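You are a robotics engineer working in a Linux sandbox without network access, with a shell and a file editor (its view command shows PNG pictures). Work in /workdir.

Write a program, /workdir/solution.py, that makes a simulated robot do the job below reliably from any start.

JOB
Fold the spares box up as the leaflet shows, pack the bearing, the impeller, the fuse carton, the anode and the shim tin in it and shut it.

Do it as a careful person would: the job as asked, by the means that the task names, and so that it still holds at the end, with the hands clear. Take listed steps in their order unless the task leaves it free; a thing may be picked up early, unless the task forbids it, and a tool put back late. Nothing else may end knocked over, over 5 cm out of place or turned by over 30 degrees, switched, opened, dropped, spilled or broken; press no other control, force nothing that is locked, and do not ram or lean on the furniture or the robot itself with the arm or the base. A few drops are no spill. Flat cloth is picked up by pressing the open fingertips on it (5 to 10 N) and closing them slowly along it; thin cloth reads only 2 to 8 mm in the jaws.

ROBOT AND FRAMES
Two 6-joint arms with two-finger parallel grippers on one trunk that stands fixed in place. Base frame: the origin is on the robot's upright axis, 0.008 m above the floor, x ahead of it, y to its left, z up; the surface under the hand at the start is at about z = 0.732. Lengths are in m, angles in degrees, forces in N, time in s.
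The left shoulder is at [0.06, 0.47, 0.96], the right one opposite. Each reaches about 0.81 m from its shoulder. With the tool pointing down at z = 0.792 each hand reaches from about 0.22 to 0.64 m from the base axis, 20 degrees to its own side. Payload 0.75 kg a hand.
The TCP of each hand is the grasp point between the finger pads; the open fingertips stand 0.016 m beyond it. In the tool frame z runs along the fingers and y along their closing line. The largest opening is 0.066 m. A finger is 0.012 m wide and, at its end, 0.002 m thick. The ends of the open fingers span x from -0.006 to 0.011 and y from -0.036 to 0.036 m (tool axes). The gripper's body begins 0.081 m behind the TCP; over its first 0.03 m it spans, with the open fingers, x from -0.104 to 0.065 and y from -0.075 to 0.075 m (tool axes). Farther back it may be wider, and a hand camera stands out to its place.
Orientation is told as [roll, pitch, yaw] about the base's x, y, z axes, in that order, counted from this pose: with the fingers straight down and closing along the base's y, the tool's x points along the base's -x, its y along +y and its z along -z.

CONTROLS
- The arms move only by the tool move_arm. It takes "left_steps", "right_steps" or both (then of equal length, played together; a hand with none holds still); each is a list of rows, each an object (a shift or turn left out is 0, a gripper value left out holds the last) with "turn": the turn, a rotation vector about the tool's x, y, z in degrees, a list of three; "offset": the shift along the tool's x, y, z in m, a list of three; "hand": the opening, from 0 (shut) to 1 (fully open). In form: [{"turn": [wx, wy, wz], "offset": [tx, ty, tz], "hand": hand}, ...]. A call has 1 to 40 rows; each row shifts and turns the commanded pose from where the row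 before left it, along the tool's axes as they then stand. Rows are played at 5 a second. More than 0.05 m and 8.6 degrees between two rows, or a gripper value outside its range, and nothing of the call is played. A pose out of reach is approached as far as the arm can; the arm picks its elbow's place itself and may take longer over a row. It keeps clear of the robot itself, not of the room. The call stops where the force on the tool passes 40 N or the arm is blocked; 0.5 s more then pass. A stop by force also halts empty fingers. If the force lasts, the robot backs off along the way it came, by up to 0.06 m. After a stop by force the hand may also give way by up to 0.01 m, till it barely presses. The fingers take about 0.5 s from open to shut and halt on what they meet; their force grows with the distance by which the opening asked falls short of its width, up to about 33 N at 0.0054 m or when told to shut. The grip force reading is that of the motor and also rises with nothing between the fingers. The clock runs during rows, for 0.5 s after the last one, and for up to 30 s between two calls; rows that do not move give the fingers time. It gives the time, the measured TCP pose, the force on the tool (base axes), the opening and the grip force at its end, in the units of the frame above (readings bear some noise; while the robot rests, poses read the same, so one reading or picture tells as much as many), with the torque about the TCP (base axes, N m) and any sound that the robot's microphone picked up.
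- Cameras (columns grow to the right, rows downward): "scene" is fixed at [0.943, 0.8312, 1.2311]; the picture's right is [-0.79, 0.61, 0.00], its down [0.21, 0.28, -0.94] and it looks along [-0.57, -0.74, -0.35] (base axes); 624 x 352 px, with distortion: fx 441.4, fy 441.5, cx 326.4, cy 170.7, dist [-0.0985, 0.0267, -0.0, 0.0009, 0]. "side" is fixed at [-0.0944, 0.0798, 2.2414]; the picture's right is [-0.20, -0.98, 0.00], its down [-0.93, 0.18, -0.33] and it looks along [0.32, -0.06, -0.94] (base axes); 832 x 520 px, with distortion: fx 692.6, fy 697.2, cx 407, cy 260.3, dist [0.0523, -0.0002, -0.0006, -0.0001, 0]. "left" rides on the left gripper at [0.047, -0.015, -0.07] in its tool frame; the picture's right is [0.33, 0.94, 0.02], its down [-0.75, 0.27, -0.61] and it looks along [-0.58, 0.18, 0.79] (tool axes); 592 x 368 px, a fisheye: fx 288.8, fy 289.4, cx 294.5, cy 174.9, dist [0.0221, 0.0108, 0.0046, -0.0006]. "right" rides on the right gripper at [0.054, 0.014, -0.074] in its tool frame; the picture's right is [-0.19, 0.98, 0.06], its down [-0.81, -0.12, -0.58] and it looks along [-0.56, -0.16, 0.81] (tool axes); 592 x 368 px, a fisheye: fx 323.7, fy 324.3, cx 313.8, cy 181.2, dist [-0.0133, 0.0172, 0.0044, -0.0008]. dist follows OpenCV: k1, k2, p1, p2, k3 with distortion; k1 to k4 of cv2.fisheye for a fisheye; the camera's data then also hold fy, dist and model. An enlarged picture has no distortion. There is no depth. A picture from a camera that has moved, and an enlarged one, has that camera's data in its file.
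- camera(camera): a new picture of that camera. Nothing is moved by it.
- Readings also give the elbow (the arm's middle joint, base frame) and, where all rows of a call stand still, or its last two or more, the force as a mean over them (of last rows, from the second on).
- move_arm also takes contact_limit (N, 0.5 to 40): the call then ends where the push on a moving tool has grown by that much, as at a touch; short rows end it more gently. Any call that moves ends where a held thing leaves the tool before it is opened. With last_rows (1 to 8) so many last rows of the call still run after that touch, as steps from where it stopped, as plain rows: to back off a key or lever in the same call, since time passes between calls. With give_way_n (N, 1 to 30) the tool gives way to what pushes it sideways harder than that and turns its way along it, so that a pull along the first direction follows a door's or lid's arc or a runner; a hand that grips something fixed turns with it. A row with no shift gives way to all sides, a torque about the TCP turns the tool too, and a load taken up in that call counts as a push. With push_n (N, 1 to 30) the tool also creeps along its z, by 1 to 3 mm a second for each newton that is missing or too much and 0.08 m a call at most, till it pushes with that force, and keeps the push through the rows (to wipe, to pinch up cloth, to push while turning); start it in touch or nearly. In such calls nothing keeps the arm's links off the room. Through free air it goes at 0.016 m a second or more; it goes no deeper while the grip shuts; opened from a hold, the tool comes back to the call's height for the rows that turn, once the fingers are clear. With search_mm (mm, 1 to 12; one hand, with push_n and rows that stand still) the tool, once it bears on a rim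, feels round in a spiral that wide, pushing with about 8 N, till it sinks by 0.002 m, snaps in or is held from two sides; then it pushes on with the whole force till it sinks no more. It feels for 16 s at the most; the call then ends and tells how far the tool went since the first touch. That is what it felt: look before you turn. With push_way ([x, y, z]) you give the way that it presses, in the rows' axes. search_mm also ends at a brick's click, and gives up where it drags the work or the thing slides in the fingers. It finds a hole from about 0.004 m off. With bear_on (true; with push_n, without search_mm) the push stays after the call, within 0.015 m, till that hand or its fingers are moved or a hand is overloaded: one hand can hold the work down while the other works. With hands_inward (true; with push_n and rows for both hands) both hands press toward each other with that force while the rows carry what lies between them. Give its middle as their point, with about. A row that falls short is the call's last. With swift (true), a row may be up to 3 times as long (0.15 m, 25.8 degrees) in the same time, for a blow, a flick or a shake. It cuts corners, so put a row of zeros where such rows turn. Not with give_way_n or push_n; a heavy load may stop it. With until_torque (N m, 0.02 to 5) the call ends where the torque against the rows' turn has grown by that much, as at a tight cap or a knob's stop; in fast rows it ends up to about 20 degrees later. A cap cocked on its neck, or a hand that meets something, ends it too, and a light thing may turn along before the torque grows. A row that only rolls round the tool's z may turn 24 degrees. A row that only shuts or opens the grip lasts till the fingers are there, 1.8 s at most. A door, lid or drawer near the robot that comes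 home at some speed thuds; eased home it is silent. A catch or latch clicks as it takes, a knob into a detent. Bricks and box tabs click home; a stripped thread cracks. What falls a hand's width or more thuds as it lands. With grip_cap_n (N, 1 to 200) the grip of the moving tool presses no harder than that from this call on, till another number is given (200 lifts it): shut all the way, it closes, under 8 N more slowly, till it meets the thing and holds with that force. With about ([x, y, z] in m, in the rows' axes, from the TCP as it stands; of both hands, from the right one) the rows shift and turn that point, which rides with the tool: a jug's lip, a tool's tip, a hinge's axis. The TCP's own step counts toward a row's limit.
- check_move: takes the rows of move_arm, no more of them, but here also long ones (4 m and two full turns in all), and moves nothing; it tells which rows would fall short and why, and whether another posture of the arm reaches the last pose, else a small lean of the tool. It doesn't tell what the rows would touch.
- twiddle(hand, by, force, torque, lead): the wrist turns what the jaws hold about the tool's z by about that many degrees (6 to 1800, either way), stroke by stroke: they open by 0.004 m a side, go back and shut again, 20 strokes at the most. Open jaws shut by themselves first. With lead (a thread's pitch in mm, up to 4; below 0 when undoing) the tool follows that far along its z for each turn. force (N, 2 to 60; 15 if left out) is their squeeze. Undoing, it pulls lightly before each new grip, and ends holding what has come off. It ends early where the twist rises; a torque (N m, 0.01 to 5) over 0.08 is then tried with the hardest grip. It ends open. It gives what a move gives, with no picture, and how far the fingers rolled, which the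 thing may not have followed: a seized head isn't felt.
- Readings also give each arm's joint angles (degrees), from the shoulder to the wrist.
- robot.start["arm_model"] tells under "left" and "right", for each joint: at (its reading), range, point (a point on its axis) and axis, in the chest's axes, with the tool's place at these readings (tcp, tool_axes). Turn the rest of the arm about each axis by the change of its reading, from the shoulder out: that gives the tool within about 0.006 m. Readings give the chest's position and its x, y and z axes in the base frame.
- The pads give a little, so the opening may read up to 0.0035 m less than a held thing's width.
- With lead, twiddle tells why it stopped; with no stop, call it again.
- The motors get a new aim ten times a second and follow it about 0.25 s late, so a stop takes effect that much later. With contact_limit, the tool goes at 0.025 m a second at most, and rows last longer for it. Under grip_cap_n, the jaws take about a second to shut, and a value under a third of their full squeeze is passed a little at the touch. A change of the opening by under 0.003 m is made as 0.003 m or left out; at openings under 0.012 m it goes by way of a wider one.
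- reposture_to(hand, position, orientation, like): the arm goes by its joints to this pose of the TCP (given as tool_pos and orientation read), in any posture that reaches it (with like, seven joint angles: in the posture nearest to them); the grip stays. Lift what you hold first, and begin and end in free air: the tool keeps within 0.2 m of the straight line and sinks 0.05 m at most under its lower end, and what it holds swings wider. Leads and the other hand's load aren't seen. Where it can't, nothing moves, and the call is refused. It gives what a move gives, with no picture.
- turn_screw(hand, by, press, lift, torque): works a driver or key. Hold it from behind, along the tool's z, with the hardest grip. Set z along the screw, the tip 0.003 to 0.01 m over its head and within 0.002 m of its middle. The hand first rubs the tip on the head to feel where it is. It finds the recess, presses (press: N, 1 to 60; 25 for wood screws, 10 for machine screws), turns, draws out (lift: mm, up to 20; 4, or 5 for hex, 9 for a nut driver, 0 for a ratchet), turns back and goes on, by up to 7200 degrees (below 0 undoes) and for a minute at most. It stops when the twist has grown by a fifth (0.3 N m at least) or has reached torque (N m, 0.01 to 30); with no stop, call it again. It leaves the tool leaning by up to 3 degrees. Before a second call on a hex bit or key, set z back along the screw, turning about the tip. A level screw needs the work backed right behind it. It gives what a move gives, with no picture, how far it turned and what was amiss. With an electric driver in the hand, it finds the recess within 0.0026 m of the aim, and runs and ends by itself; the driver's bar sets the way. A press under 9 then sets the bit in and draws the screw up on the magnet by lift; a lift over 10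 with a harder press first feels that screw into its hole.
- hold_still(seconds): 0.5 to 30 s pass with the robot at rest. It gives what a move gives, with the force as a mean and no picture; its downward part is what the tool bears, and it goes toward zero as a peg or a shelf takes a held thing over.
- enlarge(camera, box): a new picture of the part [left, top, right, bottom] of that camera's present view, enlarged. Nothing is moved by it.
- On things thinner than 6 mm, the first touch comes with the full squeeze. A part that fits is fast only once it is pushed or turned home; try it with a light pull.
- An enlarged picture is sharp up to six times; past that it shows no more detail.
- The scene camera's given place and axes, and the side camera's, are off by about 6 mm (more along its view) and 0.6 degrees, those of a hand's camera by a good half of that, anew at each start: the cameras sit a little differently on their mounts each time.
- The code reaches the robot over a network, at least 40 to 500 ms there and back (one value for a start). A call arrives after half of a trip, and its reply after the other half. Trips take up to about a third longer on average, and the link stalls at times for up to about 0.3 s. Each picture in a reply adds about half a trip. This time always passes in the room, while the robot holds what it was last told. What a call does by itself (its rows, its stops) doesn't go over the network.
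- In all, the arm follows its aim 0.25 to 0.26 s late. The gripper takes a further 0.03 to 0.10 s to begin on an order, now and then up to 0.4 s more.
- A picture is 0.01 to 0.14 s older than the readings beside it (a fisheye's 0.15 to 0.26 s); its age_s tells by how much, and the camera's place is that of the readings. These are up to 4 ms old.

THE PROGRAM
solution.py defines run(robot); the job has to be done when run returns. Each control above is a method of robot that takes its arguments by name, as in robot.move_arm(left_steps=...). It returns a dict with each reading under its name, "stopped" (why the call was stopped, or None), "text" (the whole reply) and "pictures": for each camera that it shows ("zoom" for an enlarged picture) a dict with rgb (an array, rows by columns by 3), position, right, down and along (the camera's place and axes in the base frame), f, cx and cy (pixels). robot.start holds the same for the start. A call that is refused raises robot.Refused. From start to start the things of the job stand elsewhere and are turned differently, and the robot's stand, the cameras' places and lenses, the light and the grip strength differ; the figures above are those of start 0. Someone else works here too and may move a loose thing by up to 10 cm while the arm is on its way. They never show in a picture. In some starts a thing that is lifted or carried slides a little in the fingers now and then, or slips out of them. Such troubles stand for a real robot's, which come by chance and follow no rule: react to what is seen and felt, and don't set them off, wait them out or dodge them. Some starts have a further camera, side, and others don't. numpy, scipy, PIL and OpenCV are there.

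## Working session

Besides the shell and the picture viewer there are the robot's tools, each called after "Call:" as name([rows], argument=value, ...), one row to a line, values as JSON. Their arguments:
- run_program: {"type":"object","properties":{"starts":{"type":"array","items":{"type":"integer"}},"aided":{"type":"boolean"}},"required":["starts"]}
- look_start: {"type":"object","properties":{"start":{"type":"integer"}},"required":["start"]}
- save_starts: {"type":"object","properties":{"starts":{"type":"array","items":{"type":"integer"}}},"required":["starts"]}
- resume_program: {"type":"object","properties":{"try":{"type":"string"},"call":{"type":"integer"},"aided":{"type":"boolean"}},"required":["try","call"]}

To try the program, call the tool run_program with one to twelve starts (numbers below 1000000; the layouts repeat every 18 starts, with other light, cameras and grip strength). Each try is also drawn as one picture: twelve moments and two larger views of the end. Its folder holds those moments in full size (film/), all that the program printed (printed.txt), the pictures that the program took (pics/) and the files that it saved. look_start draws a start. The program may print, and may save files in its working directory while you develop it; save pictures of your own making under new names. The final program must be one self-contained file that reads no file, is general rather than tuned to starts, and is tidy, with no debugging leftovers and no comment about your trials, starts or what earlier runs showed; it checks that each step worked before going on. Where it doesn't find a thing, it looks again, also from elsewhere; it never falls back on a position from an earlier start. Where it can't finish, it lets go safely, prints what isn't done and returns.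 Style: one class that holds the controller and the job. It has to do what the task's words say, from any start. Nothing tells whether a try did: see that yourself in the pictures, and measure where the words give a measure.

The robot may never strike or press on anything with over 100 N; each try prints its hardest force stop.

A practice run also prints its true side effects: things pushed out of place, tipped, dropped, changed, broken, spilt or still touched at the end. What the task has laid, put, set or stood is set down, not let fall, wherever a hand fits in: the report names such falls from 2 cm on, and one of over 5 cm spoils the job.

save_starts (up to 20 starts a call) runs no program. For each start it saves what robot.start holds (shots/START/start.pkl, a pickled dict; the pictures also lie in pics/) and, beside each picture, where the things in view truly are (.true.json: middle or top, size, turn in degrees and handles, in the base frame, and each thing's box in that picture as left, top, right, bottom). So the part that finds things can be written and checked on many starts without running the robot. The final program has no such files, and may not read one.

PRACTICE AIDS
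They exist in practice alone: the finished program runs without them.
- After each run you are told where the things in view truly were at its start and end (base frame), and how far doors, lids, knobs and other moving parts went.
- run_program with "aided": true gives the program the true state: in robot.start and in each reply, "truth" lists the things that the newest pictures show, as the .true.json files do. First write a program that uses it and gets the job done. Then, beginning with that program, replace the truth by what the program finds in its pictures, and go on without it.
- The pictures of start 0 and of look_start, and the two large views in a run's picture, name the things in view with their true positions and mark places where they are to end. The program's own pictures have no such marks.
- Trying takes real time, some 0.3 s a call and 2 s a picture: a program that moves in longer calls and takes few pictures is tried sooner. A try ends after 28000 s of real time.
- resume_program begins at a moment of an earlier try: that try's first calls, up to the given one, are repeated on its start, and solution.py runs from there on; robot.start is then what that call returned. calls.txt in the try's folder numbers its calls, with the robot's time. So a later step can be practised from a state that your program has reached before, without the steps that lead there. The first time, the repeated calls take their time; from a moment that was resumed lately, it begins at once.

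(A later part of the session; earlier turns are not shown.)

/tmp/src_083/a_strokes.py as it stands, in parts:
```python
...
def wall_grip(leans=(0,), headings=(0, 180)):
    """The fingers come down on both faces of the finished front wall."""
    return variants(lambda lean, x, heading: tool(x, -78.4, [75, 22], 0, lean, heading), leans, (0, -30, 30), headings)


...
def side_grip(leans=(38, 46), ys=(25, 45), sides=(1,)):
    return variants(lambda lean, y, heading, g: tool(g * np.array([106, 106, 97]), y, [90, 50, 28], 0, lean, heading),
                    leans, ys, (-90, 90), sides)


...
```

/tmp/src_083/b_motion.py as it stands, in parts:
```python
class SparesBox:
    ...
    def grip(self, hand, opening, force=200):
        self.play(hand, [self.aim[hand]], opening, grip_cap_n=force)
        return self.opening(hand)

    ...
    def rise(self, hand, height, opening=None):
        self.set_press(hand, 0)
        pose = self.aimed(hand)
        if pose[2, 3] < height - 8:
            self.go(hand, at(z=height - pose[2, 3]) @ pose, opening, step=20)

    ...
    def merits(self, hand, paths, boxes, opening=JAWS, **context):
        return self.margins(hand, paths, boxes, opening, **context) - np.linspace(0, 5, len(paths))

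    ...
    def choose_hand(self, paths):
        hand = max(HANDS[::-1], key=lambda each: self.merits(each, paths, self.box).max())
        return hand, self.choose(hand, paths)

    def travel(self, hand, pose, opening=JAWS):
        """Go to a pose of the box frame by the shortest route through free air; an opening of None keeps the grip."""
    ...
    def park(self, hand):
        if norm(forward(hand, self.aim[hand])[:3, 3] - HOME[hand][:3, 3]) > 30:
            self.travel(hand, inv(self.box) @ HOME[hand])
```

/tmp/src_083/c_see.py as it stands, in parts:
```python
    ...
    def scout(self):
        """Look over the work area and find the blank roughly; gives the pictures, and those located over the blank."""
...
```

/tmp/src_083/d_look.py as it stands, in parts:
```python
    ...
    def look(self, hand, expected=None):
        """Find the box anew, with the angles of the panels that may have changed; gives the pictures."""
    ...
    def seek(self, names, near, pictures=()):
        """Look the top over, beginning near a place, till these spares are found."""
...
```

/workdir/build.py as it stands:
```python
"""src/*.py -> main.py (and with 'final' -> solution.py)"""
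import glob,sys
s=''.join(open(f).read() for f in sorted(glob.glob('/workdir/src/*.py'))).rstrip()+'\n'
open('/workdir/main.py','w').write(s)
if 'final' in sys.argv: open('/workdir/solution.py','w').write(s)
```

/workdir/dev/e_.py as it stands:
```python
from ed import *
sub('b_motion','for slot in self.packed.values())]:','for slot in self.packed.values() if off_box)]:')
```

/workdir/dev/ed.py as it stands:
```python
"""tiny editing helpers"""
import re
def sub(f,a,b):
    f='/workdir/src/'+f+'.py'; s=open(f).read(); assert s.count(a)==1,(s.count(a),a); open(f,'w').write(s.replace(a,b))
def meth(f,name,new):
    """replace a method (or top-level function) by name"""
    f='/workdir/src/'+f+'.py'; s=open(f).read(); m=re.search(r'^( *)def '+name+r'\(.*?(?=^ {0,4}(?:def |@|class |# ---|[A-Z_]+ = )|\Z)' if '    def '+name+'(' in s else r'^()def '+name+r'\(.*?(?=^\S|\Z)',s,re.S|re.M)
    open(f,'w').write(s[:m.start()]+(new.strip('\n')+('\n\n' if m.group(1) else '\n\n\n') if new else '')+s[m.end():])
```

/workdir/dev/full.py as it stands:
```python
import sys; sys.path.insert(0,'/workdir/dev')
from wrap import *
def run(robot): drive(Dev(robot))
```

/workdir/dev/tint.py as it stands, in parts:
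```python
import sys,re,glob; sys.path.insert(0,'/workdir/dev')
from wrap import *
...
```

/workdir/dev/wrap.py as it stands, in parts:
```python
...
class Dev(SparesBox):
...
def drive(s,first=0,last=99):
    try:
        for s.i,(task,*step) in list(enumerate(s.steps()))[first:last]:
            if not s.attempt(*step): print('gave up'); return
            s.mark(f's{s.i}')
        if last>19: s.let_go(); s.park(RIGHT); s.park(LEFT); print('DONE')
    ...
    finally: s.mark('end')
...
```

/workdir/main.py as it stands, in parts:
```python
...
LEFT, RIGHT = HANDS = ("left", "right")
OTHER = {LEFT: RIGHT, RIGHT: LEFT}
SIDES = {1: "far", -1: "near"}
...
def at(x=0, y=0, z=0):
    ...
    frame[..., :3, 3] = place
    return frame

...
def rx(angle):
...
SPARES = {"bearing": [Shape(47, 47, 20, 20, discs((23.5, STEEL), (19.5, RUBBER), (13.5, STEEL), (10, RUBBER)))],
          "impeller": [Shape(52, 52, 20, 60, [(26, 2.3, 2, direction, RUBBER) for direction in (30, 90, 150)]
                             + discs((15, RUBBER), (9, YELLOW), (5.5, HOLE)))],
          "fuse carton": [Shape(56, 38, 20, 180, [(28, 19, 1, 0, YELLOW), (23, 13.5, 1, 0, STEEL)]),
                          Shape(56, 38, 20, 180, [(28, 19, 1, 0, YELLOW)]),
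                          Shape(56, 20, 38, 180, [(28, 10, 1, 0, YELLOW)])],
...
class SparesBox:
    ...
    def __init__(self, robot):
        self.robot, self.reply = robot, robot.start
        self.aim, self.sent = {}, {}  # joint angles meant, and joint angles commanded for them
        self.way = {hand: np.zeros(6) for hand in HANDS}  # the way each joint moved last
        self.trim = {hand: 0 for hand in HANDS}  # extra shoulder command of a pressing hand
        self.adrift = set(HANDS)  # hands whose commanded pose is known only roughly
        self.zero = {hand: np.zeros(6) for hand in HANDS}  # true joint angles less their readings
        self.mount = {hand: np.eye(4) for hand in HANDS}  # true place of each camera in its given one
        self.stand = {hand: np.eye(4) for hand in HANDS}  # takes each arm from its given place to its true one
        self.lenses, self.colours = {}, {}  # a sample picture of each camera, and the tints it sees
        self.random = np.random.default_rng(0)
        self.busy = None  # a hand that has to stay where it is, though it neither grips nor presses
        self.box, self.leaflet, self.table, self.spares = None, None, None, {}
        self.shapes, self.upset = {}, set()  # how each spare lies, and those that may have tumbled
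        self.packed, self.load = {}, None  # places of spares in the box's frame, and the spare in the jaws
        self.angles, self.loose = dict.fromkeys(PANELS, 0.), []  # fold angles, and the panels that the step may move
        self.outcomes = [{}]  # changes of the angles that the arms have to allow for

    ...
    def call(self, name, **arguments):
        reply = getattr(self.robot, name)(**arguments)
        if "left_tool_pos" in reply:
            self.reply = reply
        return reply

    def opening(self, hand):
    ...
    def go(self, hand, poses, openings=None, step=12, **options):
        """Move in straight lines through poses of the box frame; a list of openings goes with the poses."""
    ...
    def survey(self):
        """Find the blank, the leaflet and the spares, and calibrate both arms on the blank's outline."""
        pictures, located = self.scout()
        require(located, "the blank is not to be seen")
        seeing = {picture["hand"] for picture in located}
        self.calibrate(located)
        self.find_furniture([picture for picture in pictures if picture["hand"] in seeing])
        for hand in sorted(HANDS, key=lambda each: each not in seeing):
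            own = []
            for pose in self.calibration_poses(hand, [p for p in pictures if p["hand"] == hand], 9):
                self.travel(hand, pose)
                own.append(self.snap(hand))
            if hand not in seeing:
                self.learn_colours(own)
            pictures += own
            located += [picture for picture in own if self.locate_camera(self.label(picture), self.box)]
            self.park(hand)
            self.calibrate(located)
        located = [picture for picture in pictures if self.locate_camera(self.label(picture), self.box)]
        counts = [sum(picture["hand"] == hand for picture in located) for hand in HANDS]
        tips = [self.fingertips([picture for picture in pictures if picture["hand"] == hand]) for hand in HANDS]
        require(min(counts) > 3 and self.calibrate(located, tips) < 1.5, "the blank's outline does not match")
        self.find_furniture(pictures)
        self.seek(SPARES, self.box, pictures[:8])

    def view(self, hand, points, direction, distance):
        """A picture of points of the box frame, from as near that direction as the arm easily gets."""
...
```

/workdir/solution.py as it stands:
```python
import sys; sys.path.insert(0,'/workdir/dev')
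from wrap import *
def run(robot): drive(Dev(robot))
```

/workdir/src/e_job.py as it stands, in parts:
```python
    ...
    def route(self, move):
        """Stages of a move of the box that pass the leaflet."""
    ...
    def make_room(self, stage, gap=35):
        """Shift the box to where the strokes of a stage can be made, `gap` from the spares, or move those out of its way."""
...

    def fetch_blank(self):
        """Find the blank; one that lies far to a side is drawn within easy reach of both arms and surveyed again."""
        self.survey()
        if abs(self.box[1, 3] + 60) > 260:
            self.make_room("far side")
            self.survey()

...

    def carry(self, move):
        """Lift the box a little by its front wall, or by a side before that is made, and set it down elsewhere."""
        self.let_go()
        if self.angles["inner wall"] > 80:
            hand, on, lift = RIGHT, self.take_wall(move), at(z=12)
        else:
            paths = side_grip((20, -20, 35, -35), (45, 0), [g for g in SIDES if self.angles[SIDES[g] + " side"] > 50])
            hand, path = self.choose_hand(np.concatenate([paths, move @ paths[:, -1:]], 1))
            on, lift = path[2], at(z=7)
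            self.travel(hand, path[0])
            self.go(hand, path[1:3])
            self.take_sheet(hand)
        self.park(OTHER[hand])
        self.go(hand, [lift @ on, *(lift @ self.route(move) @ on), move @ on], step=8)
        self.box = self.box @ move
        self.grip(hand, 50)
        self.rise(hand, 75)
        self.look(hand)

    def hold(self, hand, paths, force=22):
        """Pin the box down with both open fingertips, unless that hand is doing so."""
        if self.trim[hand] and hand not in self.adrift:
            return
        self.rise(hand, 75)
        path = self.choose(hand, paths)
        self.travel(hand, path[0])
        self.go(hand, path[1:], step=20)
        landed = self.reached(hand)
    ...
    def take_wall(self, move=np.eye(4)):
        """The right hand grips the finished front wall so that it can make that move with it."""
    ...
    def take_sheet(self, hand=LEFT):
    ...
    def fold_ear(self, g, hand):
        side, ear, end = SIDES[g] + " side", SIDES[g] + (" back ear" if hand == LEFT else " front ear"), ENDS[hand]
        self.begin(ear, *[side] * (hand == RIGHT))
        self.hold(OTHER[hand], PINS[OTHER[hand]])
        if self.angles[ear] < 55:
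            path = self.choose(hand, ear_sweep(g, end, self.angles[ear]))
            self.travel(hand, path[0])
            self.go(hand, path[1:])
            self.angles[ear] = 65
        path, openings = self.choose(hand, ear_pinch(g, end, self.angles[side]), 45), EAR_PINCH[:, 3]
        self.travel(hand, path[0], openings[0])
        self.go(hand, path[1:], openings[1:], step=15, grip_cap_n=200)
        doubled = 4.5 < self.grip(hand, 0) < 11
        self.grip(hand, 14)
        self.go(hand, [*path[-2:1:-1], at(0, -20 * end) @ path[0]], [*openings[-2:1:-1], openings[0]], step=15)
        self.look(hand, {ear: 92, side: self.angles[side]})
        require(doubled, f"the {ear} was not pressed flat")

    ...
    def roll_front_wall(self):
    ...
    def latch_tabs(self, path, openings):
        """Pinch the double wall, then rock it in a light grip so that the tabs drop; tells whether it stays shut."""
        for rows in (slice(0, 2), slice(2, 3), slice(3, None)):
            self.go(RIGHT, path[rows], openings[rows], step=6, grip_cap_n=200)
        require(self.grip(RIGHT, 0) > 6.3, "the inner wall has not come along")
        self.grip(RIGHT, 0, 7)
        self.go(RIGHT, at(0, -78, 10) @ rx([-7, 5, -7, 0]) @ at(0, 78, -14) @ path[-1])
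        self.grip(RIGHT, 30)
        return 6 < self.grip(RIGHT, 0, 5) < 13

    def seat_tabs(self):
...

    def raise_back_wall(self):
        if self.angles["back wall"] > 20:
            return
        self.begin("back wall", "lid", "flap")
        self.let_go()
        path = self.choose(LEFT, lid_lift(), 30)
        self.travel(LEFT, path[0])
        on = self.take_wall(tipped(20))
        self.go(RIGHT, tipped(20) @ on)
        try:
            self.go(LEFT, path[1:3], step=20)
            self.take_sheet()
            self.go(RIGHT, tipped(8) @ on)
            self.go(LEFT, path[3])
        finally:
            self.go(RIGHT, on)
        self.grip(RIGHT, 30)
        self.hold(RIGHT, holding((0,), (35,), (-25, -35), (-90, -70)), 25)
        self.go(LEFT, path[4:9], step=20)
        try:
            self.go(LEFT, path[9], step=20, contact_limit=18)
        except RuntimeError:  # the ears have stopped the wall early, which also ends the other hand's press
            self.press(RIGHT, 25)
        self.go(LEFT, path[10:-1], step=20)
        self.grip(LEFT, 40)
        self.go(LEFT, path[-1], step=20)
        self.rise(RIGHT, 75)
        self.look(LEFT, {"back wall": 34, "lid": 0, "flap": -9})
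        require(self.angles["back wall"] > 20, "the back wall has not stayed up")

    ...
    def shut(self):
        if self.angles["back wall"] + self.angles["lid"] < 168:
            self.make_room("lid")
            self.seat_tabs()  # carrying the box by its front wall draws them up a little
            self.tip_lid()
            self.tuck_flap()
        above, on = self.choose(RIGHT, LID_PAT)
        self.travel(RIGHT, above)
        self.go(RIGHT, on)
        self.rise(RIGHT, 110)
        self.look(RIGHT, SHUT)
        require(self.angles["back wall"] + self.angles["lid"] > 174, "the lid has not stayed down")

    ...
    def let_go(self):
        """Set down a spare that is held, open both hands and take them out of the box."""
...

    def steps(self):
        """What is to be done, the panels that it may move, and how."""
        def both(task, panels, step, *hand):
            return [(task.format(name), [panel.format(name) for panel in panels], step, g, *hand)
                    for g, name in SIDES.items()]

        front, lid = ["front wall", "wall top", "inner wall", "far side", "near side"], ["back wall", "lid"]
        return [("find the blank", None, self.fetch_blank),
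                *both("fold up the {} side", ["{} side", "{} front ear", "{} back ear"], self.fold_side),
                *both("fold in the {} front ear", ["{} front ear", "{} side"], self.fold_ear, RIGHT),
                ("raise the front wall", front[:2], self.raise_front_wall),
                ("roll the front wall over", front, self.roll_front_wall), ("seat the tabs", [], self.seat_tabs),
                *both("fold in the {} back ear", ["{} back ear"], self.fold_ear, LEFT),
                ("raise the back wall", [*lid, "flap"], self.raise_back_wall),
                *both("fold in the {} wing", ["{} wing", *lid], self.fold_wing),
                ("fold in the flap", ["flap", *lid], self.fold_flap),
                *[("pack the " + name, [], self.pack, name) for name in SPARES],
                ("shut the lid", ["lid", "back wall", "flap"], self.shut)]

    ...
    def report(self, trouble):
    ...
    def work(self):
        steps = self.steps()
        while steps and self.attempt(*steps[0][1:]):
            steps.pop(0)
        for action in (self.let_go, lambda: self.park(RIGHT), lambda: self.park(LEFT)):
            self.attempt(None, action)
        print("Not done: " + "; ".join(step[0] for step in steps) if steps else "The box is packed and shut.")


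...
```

```bash
cd /workdir && cat > /tmp/e2.py <<'EOF'
import sys; sys.path.insert(0,'/workdir/dev')
from ed import *
J='e_job'
sub(J,'self.begin(ear, *[side] * (hand == RIGHT))','self.begin(ear, side)')
sub(J,'''            self.make_room("lid")
''','''            self.begin("lid", "back wall", "flap")
''')
sub(J,'''    def fetch_blank(self):''','''    def begin(self, panel, *others):
        """Make room for folding a panel; from then on it may move, and these others with it."""
        self.make_room(panel)
        self.loose = [panel, *others]

    def fetch_blank(self):''')
meth(J,'steps','''
    def steps(self):
        """What is to be done, and how."""
        def both(task, step, *hand):
            return [(task.format(name), step, g, *hand) for g, name in SIDES.items()]

        return [("find the blank", self.fetch_blank),
                *both("fold up the {} side", self.fold_side),
                *both("fold in the {} front ear", self.fold_ear, RIGHT),
                ("raise the front wall", self.raise_front_wall),
                ("roll the front wall over and lock its tabs", self.lock_front_wall),
                *both("fold in the {} back ear", self.fold_ear, LEFT),
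                ("raise the back wall", self.raise_back_wall),
                *both("fold in the {} wing", self.fold_wing),
                ("fold in the flap", self.fold_flap),
                *[("pack the " + name, self.pack, name) for name in SPARES],
                ("shut the lid", self.shut)]
''')
meth(J,'attempt','''
    def attempt(self, step, *arguments):
        """Try a step a few times, looking at the box anew after each failure."""
        for retry in range(5):
            try:
                if retry:
                    self.let_go()
                if retry and self.surveyed:
                    self.look(LEFT if "lid" in self.loose else RIGHT)
                self.loose = []
                step(*arguments)
                return True
            except (RuntimeError, self.robot.Refused) as trouble:
                self.report(trouble)
        return False
''')
sub(J,'self.attempt(None, action)','self.attempt(action)')
sub('c_see','''        pictures, located = self.scout()
''','''        self.surveyed = False
        pictures, located = self.scout()
''')
sub('c_see','''        self.seek(SPARES, self.box, pictures[:8])
''','''        self.seek(SPARES, self.box, pictures[:8])
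        self.surveyed = True
''')
sub('b_motion','''        self.outcomes = [{}]  #''','''        self.surveyed, self.clicked = False, False  # whether the blank has been found, and the tabs have been heard
        self.outcomes = [{}]  #''')
sub('b_motion','''            self.reply = reply
        return reply''','''            self.reply = reply
        self.clicked |= "click" in reply["text"]
        return reply''')
sub(J,'''        self.grip(RIGHT, 0, 7)
        self.go(RIGHT, at(0, -78, 10) @ rx([-7, 5, -7, 0]) @ at(0, 78, -14) @ path[-1])
        self.grip(RIGHT, 30)
        return 6 < self.grip(RIGHT, 0, 5) < 13
''','''        self.rock_wall(path[-1])
        return 6 < self.grip(RIGHT, 0, 5) < 13

    def rock_wall(self, on):
        """Rock the double wall in a light grip, so that the tabs drop into their slots."""
        self.grip(RIGHT, 0, 7)
        self.go(RIGHT, at(0, -78, 10) @ rx([-7, 5, -7, 0]) @ at(0, 78, -14) @ on)
        self.grip(RIGHT, 30)
''')
sub(J,'"""Pinch the double wall, then rock it in a light grip so that the tabs drop; tells whether it stays shut."""','"""Pinch the double wall and rock it; tells whether it then stays shut."""')
sub(J,'''    def raise_back_wall(self):''','''    def lock_front_wall(self):
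        if not self.clicked or self.angles["inner wall"] < 80:
            self.roll_front_wall()
        for _ in range(3):
            self.seat_tabs()
            if self.clicked:
                return
            self.rock_wall(self.take_wall())
        raise RuntimeError("the tabs have not clicked home")

    def raise_back_wall(self):''')
meth(J,'carry','''
    def carry(self, move):
        """Lift the box a little by its front wall, or by a side before that is made, and take it as far as one grip allows."""
        self.let_go()
        if self.angles["inner wall"] > 80:
            hands, grips, lift = [RIGHT], wall_grip(), at(z=12)
        else:
            raised = [g for g in SIDES if self.angles[SIDES[g] + " side"] > 50]
            hands, grips, lift = HANDS, side_grip((20, -20, 35, -35), (45, 0), raised), at(z=7)
        for move in self.route(move)[[9, 6, 4]]:
            paths = np.concatenate([grips, move @ grips[:, -1:]], 1)
            if max(self.merits(hand, paths, self.box, 30).max() for hand in hands) > -3:
                break
        if self.angles["inner wall"] > 80:
            hand, on = RIGHT, self.take_wall(move)
        else:
            hand, (above, near, on, _) = self.choose_hand(paths)
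            self.travel(hand, above)
            self.go(hand, [near, on])
            self.take_sheet(hand)
        self.park(OTHER[hand])
        self.go(hand, [lift @ on, *(lift @ self.route(move) @ on), move @ on], step=8)
        self.box = self.box @ move
        self.grip(hand, 50)
        self.rise(hand, 75)
        self.look(hand)
''')
EOF
python3 /tmp/e2.py && python3 build.py && grep -l "click" runs/08*/log.txt | head -3; grep -h "click" runs/08[0-3]*/log.txt runs/076*/log.txt| cut -c1-200; grep -n "57\|FAIL" runs/083_start57/log.txt | grep FAIL; grep MARK runs/083_start57/log.txt runs/083_start54/log.txt
```

```text
runs/083_start126/log.txt
runs/083_start144/log.txt
runs/083_start54/log.txt
371 r roll_front_wall/latch_tabs [-48 -82  12] w10 N6 P14 iw100 wt80 @13,1,-1,2 heard: click, click
387 r roll_front_wall/latch_tabs [-49 -81  13] w9 N6 P15 iw100 wt80 @9,2,-2,1 heard: click, click
414 r roll_front_wall/latch_tabs [-47 -82  15] w10 N5 P22 iw101 wt80 @12,1,-2,1 heard: click, click
301 r roll_front_wall/latch_tabs [-50 -80  10] w9 N6 P2 iw101 wt80 @3,-6,-0,-1 heard: click, click
263 r roll_front_wall/latch_tabs [-49 -80  13] w9 N5 P16 iw100 wt80 @7,-1,-2,1 heard: click, click
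261 r roll_front_wall/latch_tabs [-51 -82  10] w10 N7 P11 iw100 wt80 @7,-2,-4,1 heard: click, click
276 r hold/press [  1 -76  50] w66 N0 P25 wt84 iw95 @-3,-1,-2,-0 heard: click, click
383 r hold/press [  0 -76  49] w66 N0 P26 wt89 iw90 @2,-0,-2,0 heard: click, click
307 r roll_front_wall/latch_tabs [-50 -80  11] w9 N5 P7 iw101 wt80 @-2,5,-2,1 heard: click, click
94:FAIL 2 there is no room for the right hand
100:FAIL 2 there is no room for the right hand
106:FAIL 2 there is no room for the right hand
112:FAIL 2 there is no room for the right hand
118:FAIL 2 there is no room for the right hand
runs/083_start57/log.txt:MARK s0 63 t=173 real=191
runs/083_start57/log.txt:MARK s1 110 t=304 real=333
runs/083_start57/log.txt:MARK end 143 t=418 real=453
runs/083_start54/log.txt:MARK s0 200 t=590 real=553
runs/083_start54/log.txt:MARK s1 248 t=715 real=676
runs/083_start54/log.txt:MARK s2 302 t=846 real=802
runs/083_start54/log.txt:MARK s3 320 t=894 real=863
runs/083_start54/log.txt:MARK s4 333 t=938 real=923
runs/083_start54/log.txt:MARK s5 387 t=1066 real=1044
runs/083_start54/log.txt:MARK s6 427 t=1147 real=1160
runs/083_start54/log.txt:MARK s7 438 t=1170 real=1180
runs/083_start54/log.txt:MARK s8 472 t=1273 real=1306
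runs/083_start54/log.txt:MARK s9 504 t=1372 real=1439
runs/083_start54/log.txt:MARK s10 568 t=1693 real=1962
runs/083_start54/log.txt:MARK s11 613 t=1857 real=2165
runs/083_start54/log.txt:MARK s12 668 t=2066 real=2406
runs/083_start54/log.txt:MARK s13 681 t=2117 real=2448
runs/083_start54/log.txt:MARK s14 714 t=2203 real=2554
runs/083_start54/log.txt:MARK s15 734 t=2260 real=2645
runs/083_start54/log.txt:MARK s16 753 t=2306 real=2745
runs/083_start54/log.txt:MARK s17 772 t=2352 real=2847
runs/083_start54/log.txt:MARK s18 792 t=2402 real=2960
runs/083_start54/log.txt:MARK s19 836 t=2538 real=3230
runs/083_start54/log.txt:MARK end 838 t=2548 real=3235
```

```bash
cd /workdir && cat > solution.py <<'EOF'
import sys; sys.path.insert(0,'/workdir/dev')
from wrap import *
def run(robot):
    s=Dev(robot,'/workdir/runs/083_start114/s6.pkl'); s.surveyed=True
    roll=s.roll_front_wall
    def once(): del s.roll_front_wall
    s.roll_front_wall=once
    drive(s,6,8)
EOF
sed -n 323,327p runs/083_start114/calls.txt | cut -c1-100
```

```text
323 863.4 s camera
324 869.2 s move_arm
325 869.5 s camera
326 871.0 s reposture_to
327 877.4 s move_arm
```

Call:
resume_program(try="083_start114", call=325, aided=true)

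```text
start 114: the program ran to its end; ended at 1027 s after 60 calls; force stops 1, the hardest at 40 N; side effects: sb box is still touched; sb box roll is still touched; picture: runs/084_start114/film.png
truly, at the start (base frame, m): spares box middle [0.323, -0.165, 0.732], turned 14.0 degrees; bearing middle [0.315, -0.4, 0.741], turned -179.0 degrees; spares box inside top [0.323, -0.164, 0.734], turned 14.0 degrees; impeller middle [0.423, 0.327, 0.741], turned -5.0 degrees; fuse carton middle [0.464, -0.349, 0.741], turned 50.0 degrees; anode middle [0.463, -0.425, 0.74], turned -78.0 degrees; shim tin middle [0.542, 0.184, 0.741], turned 171.0 degrees; spares box right lid wing middle [0.381, 0.066, 0.732], turned to 0.0 degrees (shut 90.0, open 0.0); spares box right back ear middle [0.416, -0.034, 0.732], turned to 0.0 degrees (shut 90.0, open 0.0); spares box lid middle [0.274, 0.036, 0.732], turned to 0.0 degrees (shut 90.0, open 0.0); spares box back wall middle [0.298, -0.062, 0.732], turned to -0.0 degrees (shut 90.0, open 0.0); spares box lid flap middle [0.251, 0.13, 0.732], turned to 0.0 degrees (shut 90.0, open 0.0); spares box right side middle [0.441, -0.136, 0.732], turned to 0.0 degrees (shut 90.0, open 0.0); spares box left lid wing middle [0.165, 0.012, 0.732], turned to 0.0 degrees (shut 90.0, open 0.0); spares box left back ear middle [0.181, -0.092, 0.732], turned to 0.0 degrees (shut 90.0, open 0.0); leaflet middle [0.632, -0.11, 0.864], turned -80.0 degrees
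truly, at the end (base frame, m): spares box middle [0.385, -0.084, 0.732], turned 7.0 degrees; bearing middle [0.315, -0.4, 0.741], turned -179.0 degrees; spares box inside top [0.385, -0.083, 0.734], turned 7.0 degrees; impeller middle [0.423, 0.327, 0.741], turned -5.0 degrees; fuse carton middle [0.464, -0.349, 0.741], turned 50.0 degrees; anode middle [0.463, -0.425, 0.74], turned -78.0 degrees; shim tin middle [0.542, 0.184, 0.741], turned 171.0 degrees; spares box inner wall middle [0.394, -0.159, 0.758], turned to 91.2 degrees (shut 90.0, open 0.0); spares box front wall middle [0.394, -0.166, 0.757], turned to 89.4 degrees (shut 90.0, open 0.0); spares box wall top middle [0.394, -0.162, 0.782], turned to 88.0 degrees (shut 90.0, open 0.0); spares box left front ear middle [0.327, -0.17, 0.757], turned to 89.6 degrees (shut 90.0, open 0.0); spares box right front ear middle [0.461, -0.155, 0.757], turned to 89.6 degrees (shut 90.0, open 0.0); spares box left side middle [0.289, -0.096, 0.757], turned to 89.1 degrees (shut 90.0, open 0.0); spares box right side middle [0.481, -0.073, 0.757], turned to 90.1 degrees (shut 90.0, open 0.0); spares box right back ear middle [0.445, -0.002, 0.757], turned to 96.1 degrees (shut 90.0, open 0.0); spares box lid middle [0.361, 0.121, 0.732], turned to -0.0 degrees (shut 90.0, open 0.0)
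truly, parts that move: spares box right lid wing turns from 90 (shut) to 0 (open) degrees: 0 at the start, 0 to 0.2 on the way, 0.2 at the end; spares box right back ear turns from 90 (shut) to 0 (open) degrees: 0 at the start, -12.5 to 172 on the way, 96.1 at the end; spares box lid turns from 90 (shut) to 0 (open) degrees: 0 at the start, -0.1 to 0 on the way, -0 at the end; spares box back wall turns from 90 (shut) to 0 (open) degrees: -0 at the start, -0 to 0.3 on the way, 0 at the end; spares box lid flap turns from 90 (shut) to 0 (open) degrees: 0 at the start, 0 to 0 on the way, 0 at the end; spares box right side turns from 90 (shut) to 0 (open) degrees: 0 at the start, 0 to 140.7 on the way, 90.1 at the end; spares box left lid wing turns from 90 (shut) to 0 (open) degrees: 0 at the start, 0 to 0.1 on the way, 0.1 at the end; spares box left back ear turns from 90 (shut) to 0 (open) degrees: 0 at the start, -28.9 to 0.2 on the way, -11.3 at the end
```

```bash
cd /workdir && cut -c1-150 runs/084_start114/log.txt | sed -n 1,32p
```

```text
326 l travel/anchor [97 20 93] w0 N0 P0  @4,3,-2,1
327 l park/travel [169 489 275] w66 N0 P11  @4,3,-2,1
328 r hold/travel [  1 -74 124] w66 N0 P1  @4,3,-2,1
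329 r seat_tabs/hold [ -2 -75  54] w66 N0 P3  @4,3,-2,1
330 r hold/press [ -2 -75  49] w65 N0 P27  @4,3,-2,1
331 r seat_tabs/rise [  1 -75 110] w66 N0 P0  @5,4,-2,1
332 r view/travel [ 55  48 153] w66 N0 P2  @5,4,-2,1
334 r view/travel [-105   26  166] w66 N0 P-1  @5,4,-2,1
336 r view/travel [  2 -57 136] w66 N0 P-1  @5,4,-2,1
337 LOOK q0.94 0s [0 1 0] wt88/70 iw91/106
338 r take_wall/travel [  0 -78  74] w30 N0 P-2  @4,3,-2,1
339 r lock_front_wall/take_wall [  0 -79  22] w30 N0 P1  @4,3,-2,1
340 r take_wall/grip [ -1 -79  21] w8 N25 P-1 iw109 fs88 @4,4,-2,1
341 r rock_wall/grip [ -1 -79  20] w9 N9 P-2 wt76 iw105 @4,4,-2,1
342 r lock_front_wall/rock_wall [  1 -77  18] w9 N6 P-1 iw100 wt80 @5,6,-2,1 heard: click, click
343 r rock_wall/grip [ -1 -78  18] w30 N0 P0  @5,6,-2,1
344 r let_go/rise [  2 -79  74] w30 N0 P-4  @5,6,-2,1
345 r hold/travel [  2 -76 126] w66 N0 P-2  @5,6,-2,1
346 r seat_tabs/hold [  0 -76  54] w66 N0 P-1  @5,6,-2,1
347 r hold/press [ -1 -77  48] w66 N0 P24 wt82 iw97 @5,6,-2,1
348 r hold/press [ -1 -76  48] w65 N0 P26 wt87 iw92 @5,6,-2,1
349 r seat_tabs/rise [  2 -76 108] w66 N0 P-3 wt89 iw90 @6,6,-2,1
350 r view/travel [ 49  59 176] w66 N0 P-4  @6,6,-2,1
352 r travel/anchor [ 49  60 176] w0 N0 P0  @6,6,-2,1
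353 r view/travel [-99   3 169] w66 N0 P2  @6,6,-2,1
355 r view/travel [ -5 -64 138] w66 N0 P-1  @6,6,-2,1
356 LOOK q0.95 0s [0 0 0] 
MARK s6 356 t=946 real=55
357 r take_wall/travel [ -1 -79  73] w30 N0 P-4  @4,4,-2,1
358 r carry/take_wall [ -1 -79  21] w30 N0 P0  @4,4,-2,1
359 r take_wall/grip [ -1 -79  20] w8 N25 P-2  @4,4,-3,-0
360 r make_room/carry [  6 -66  21] w8 N25 P-1  @35,12,-2,-18
```

```bash
cd /workdir && grep -n "FAIL\|stopped" runs/084_start114/log.txt | cut -c1-200; cp dev/full.py solution.py
```

```text
(no output)
```

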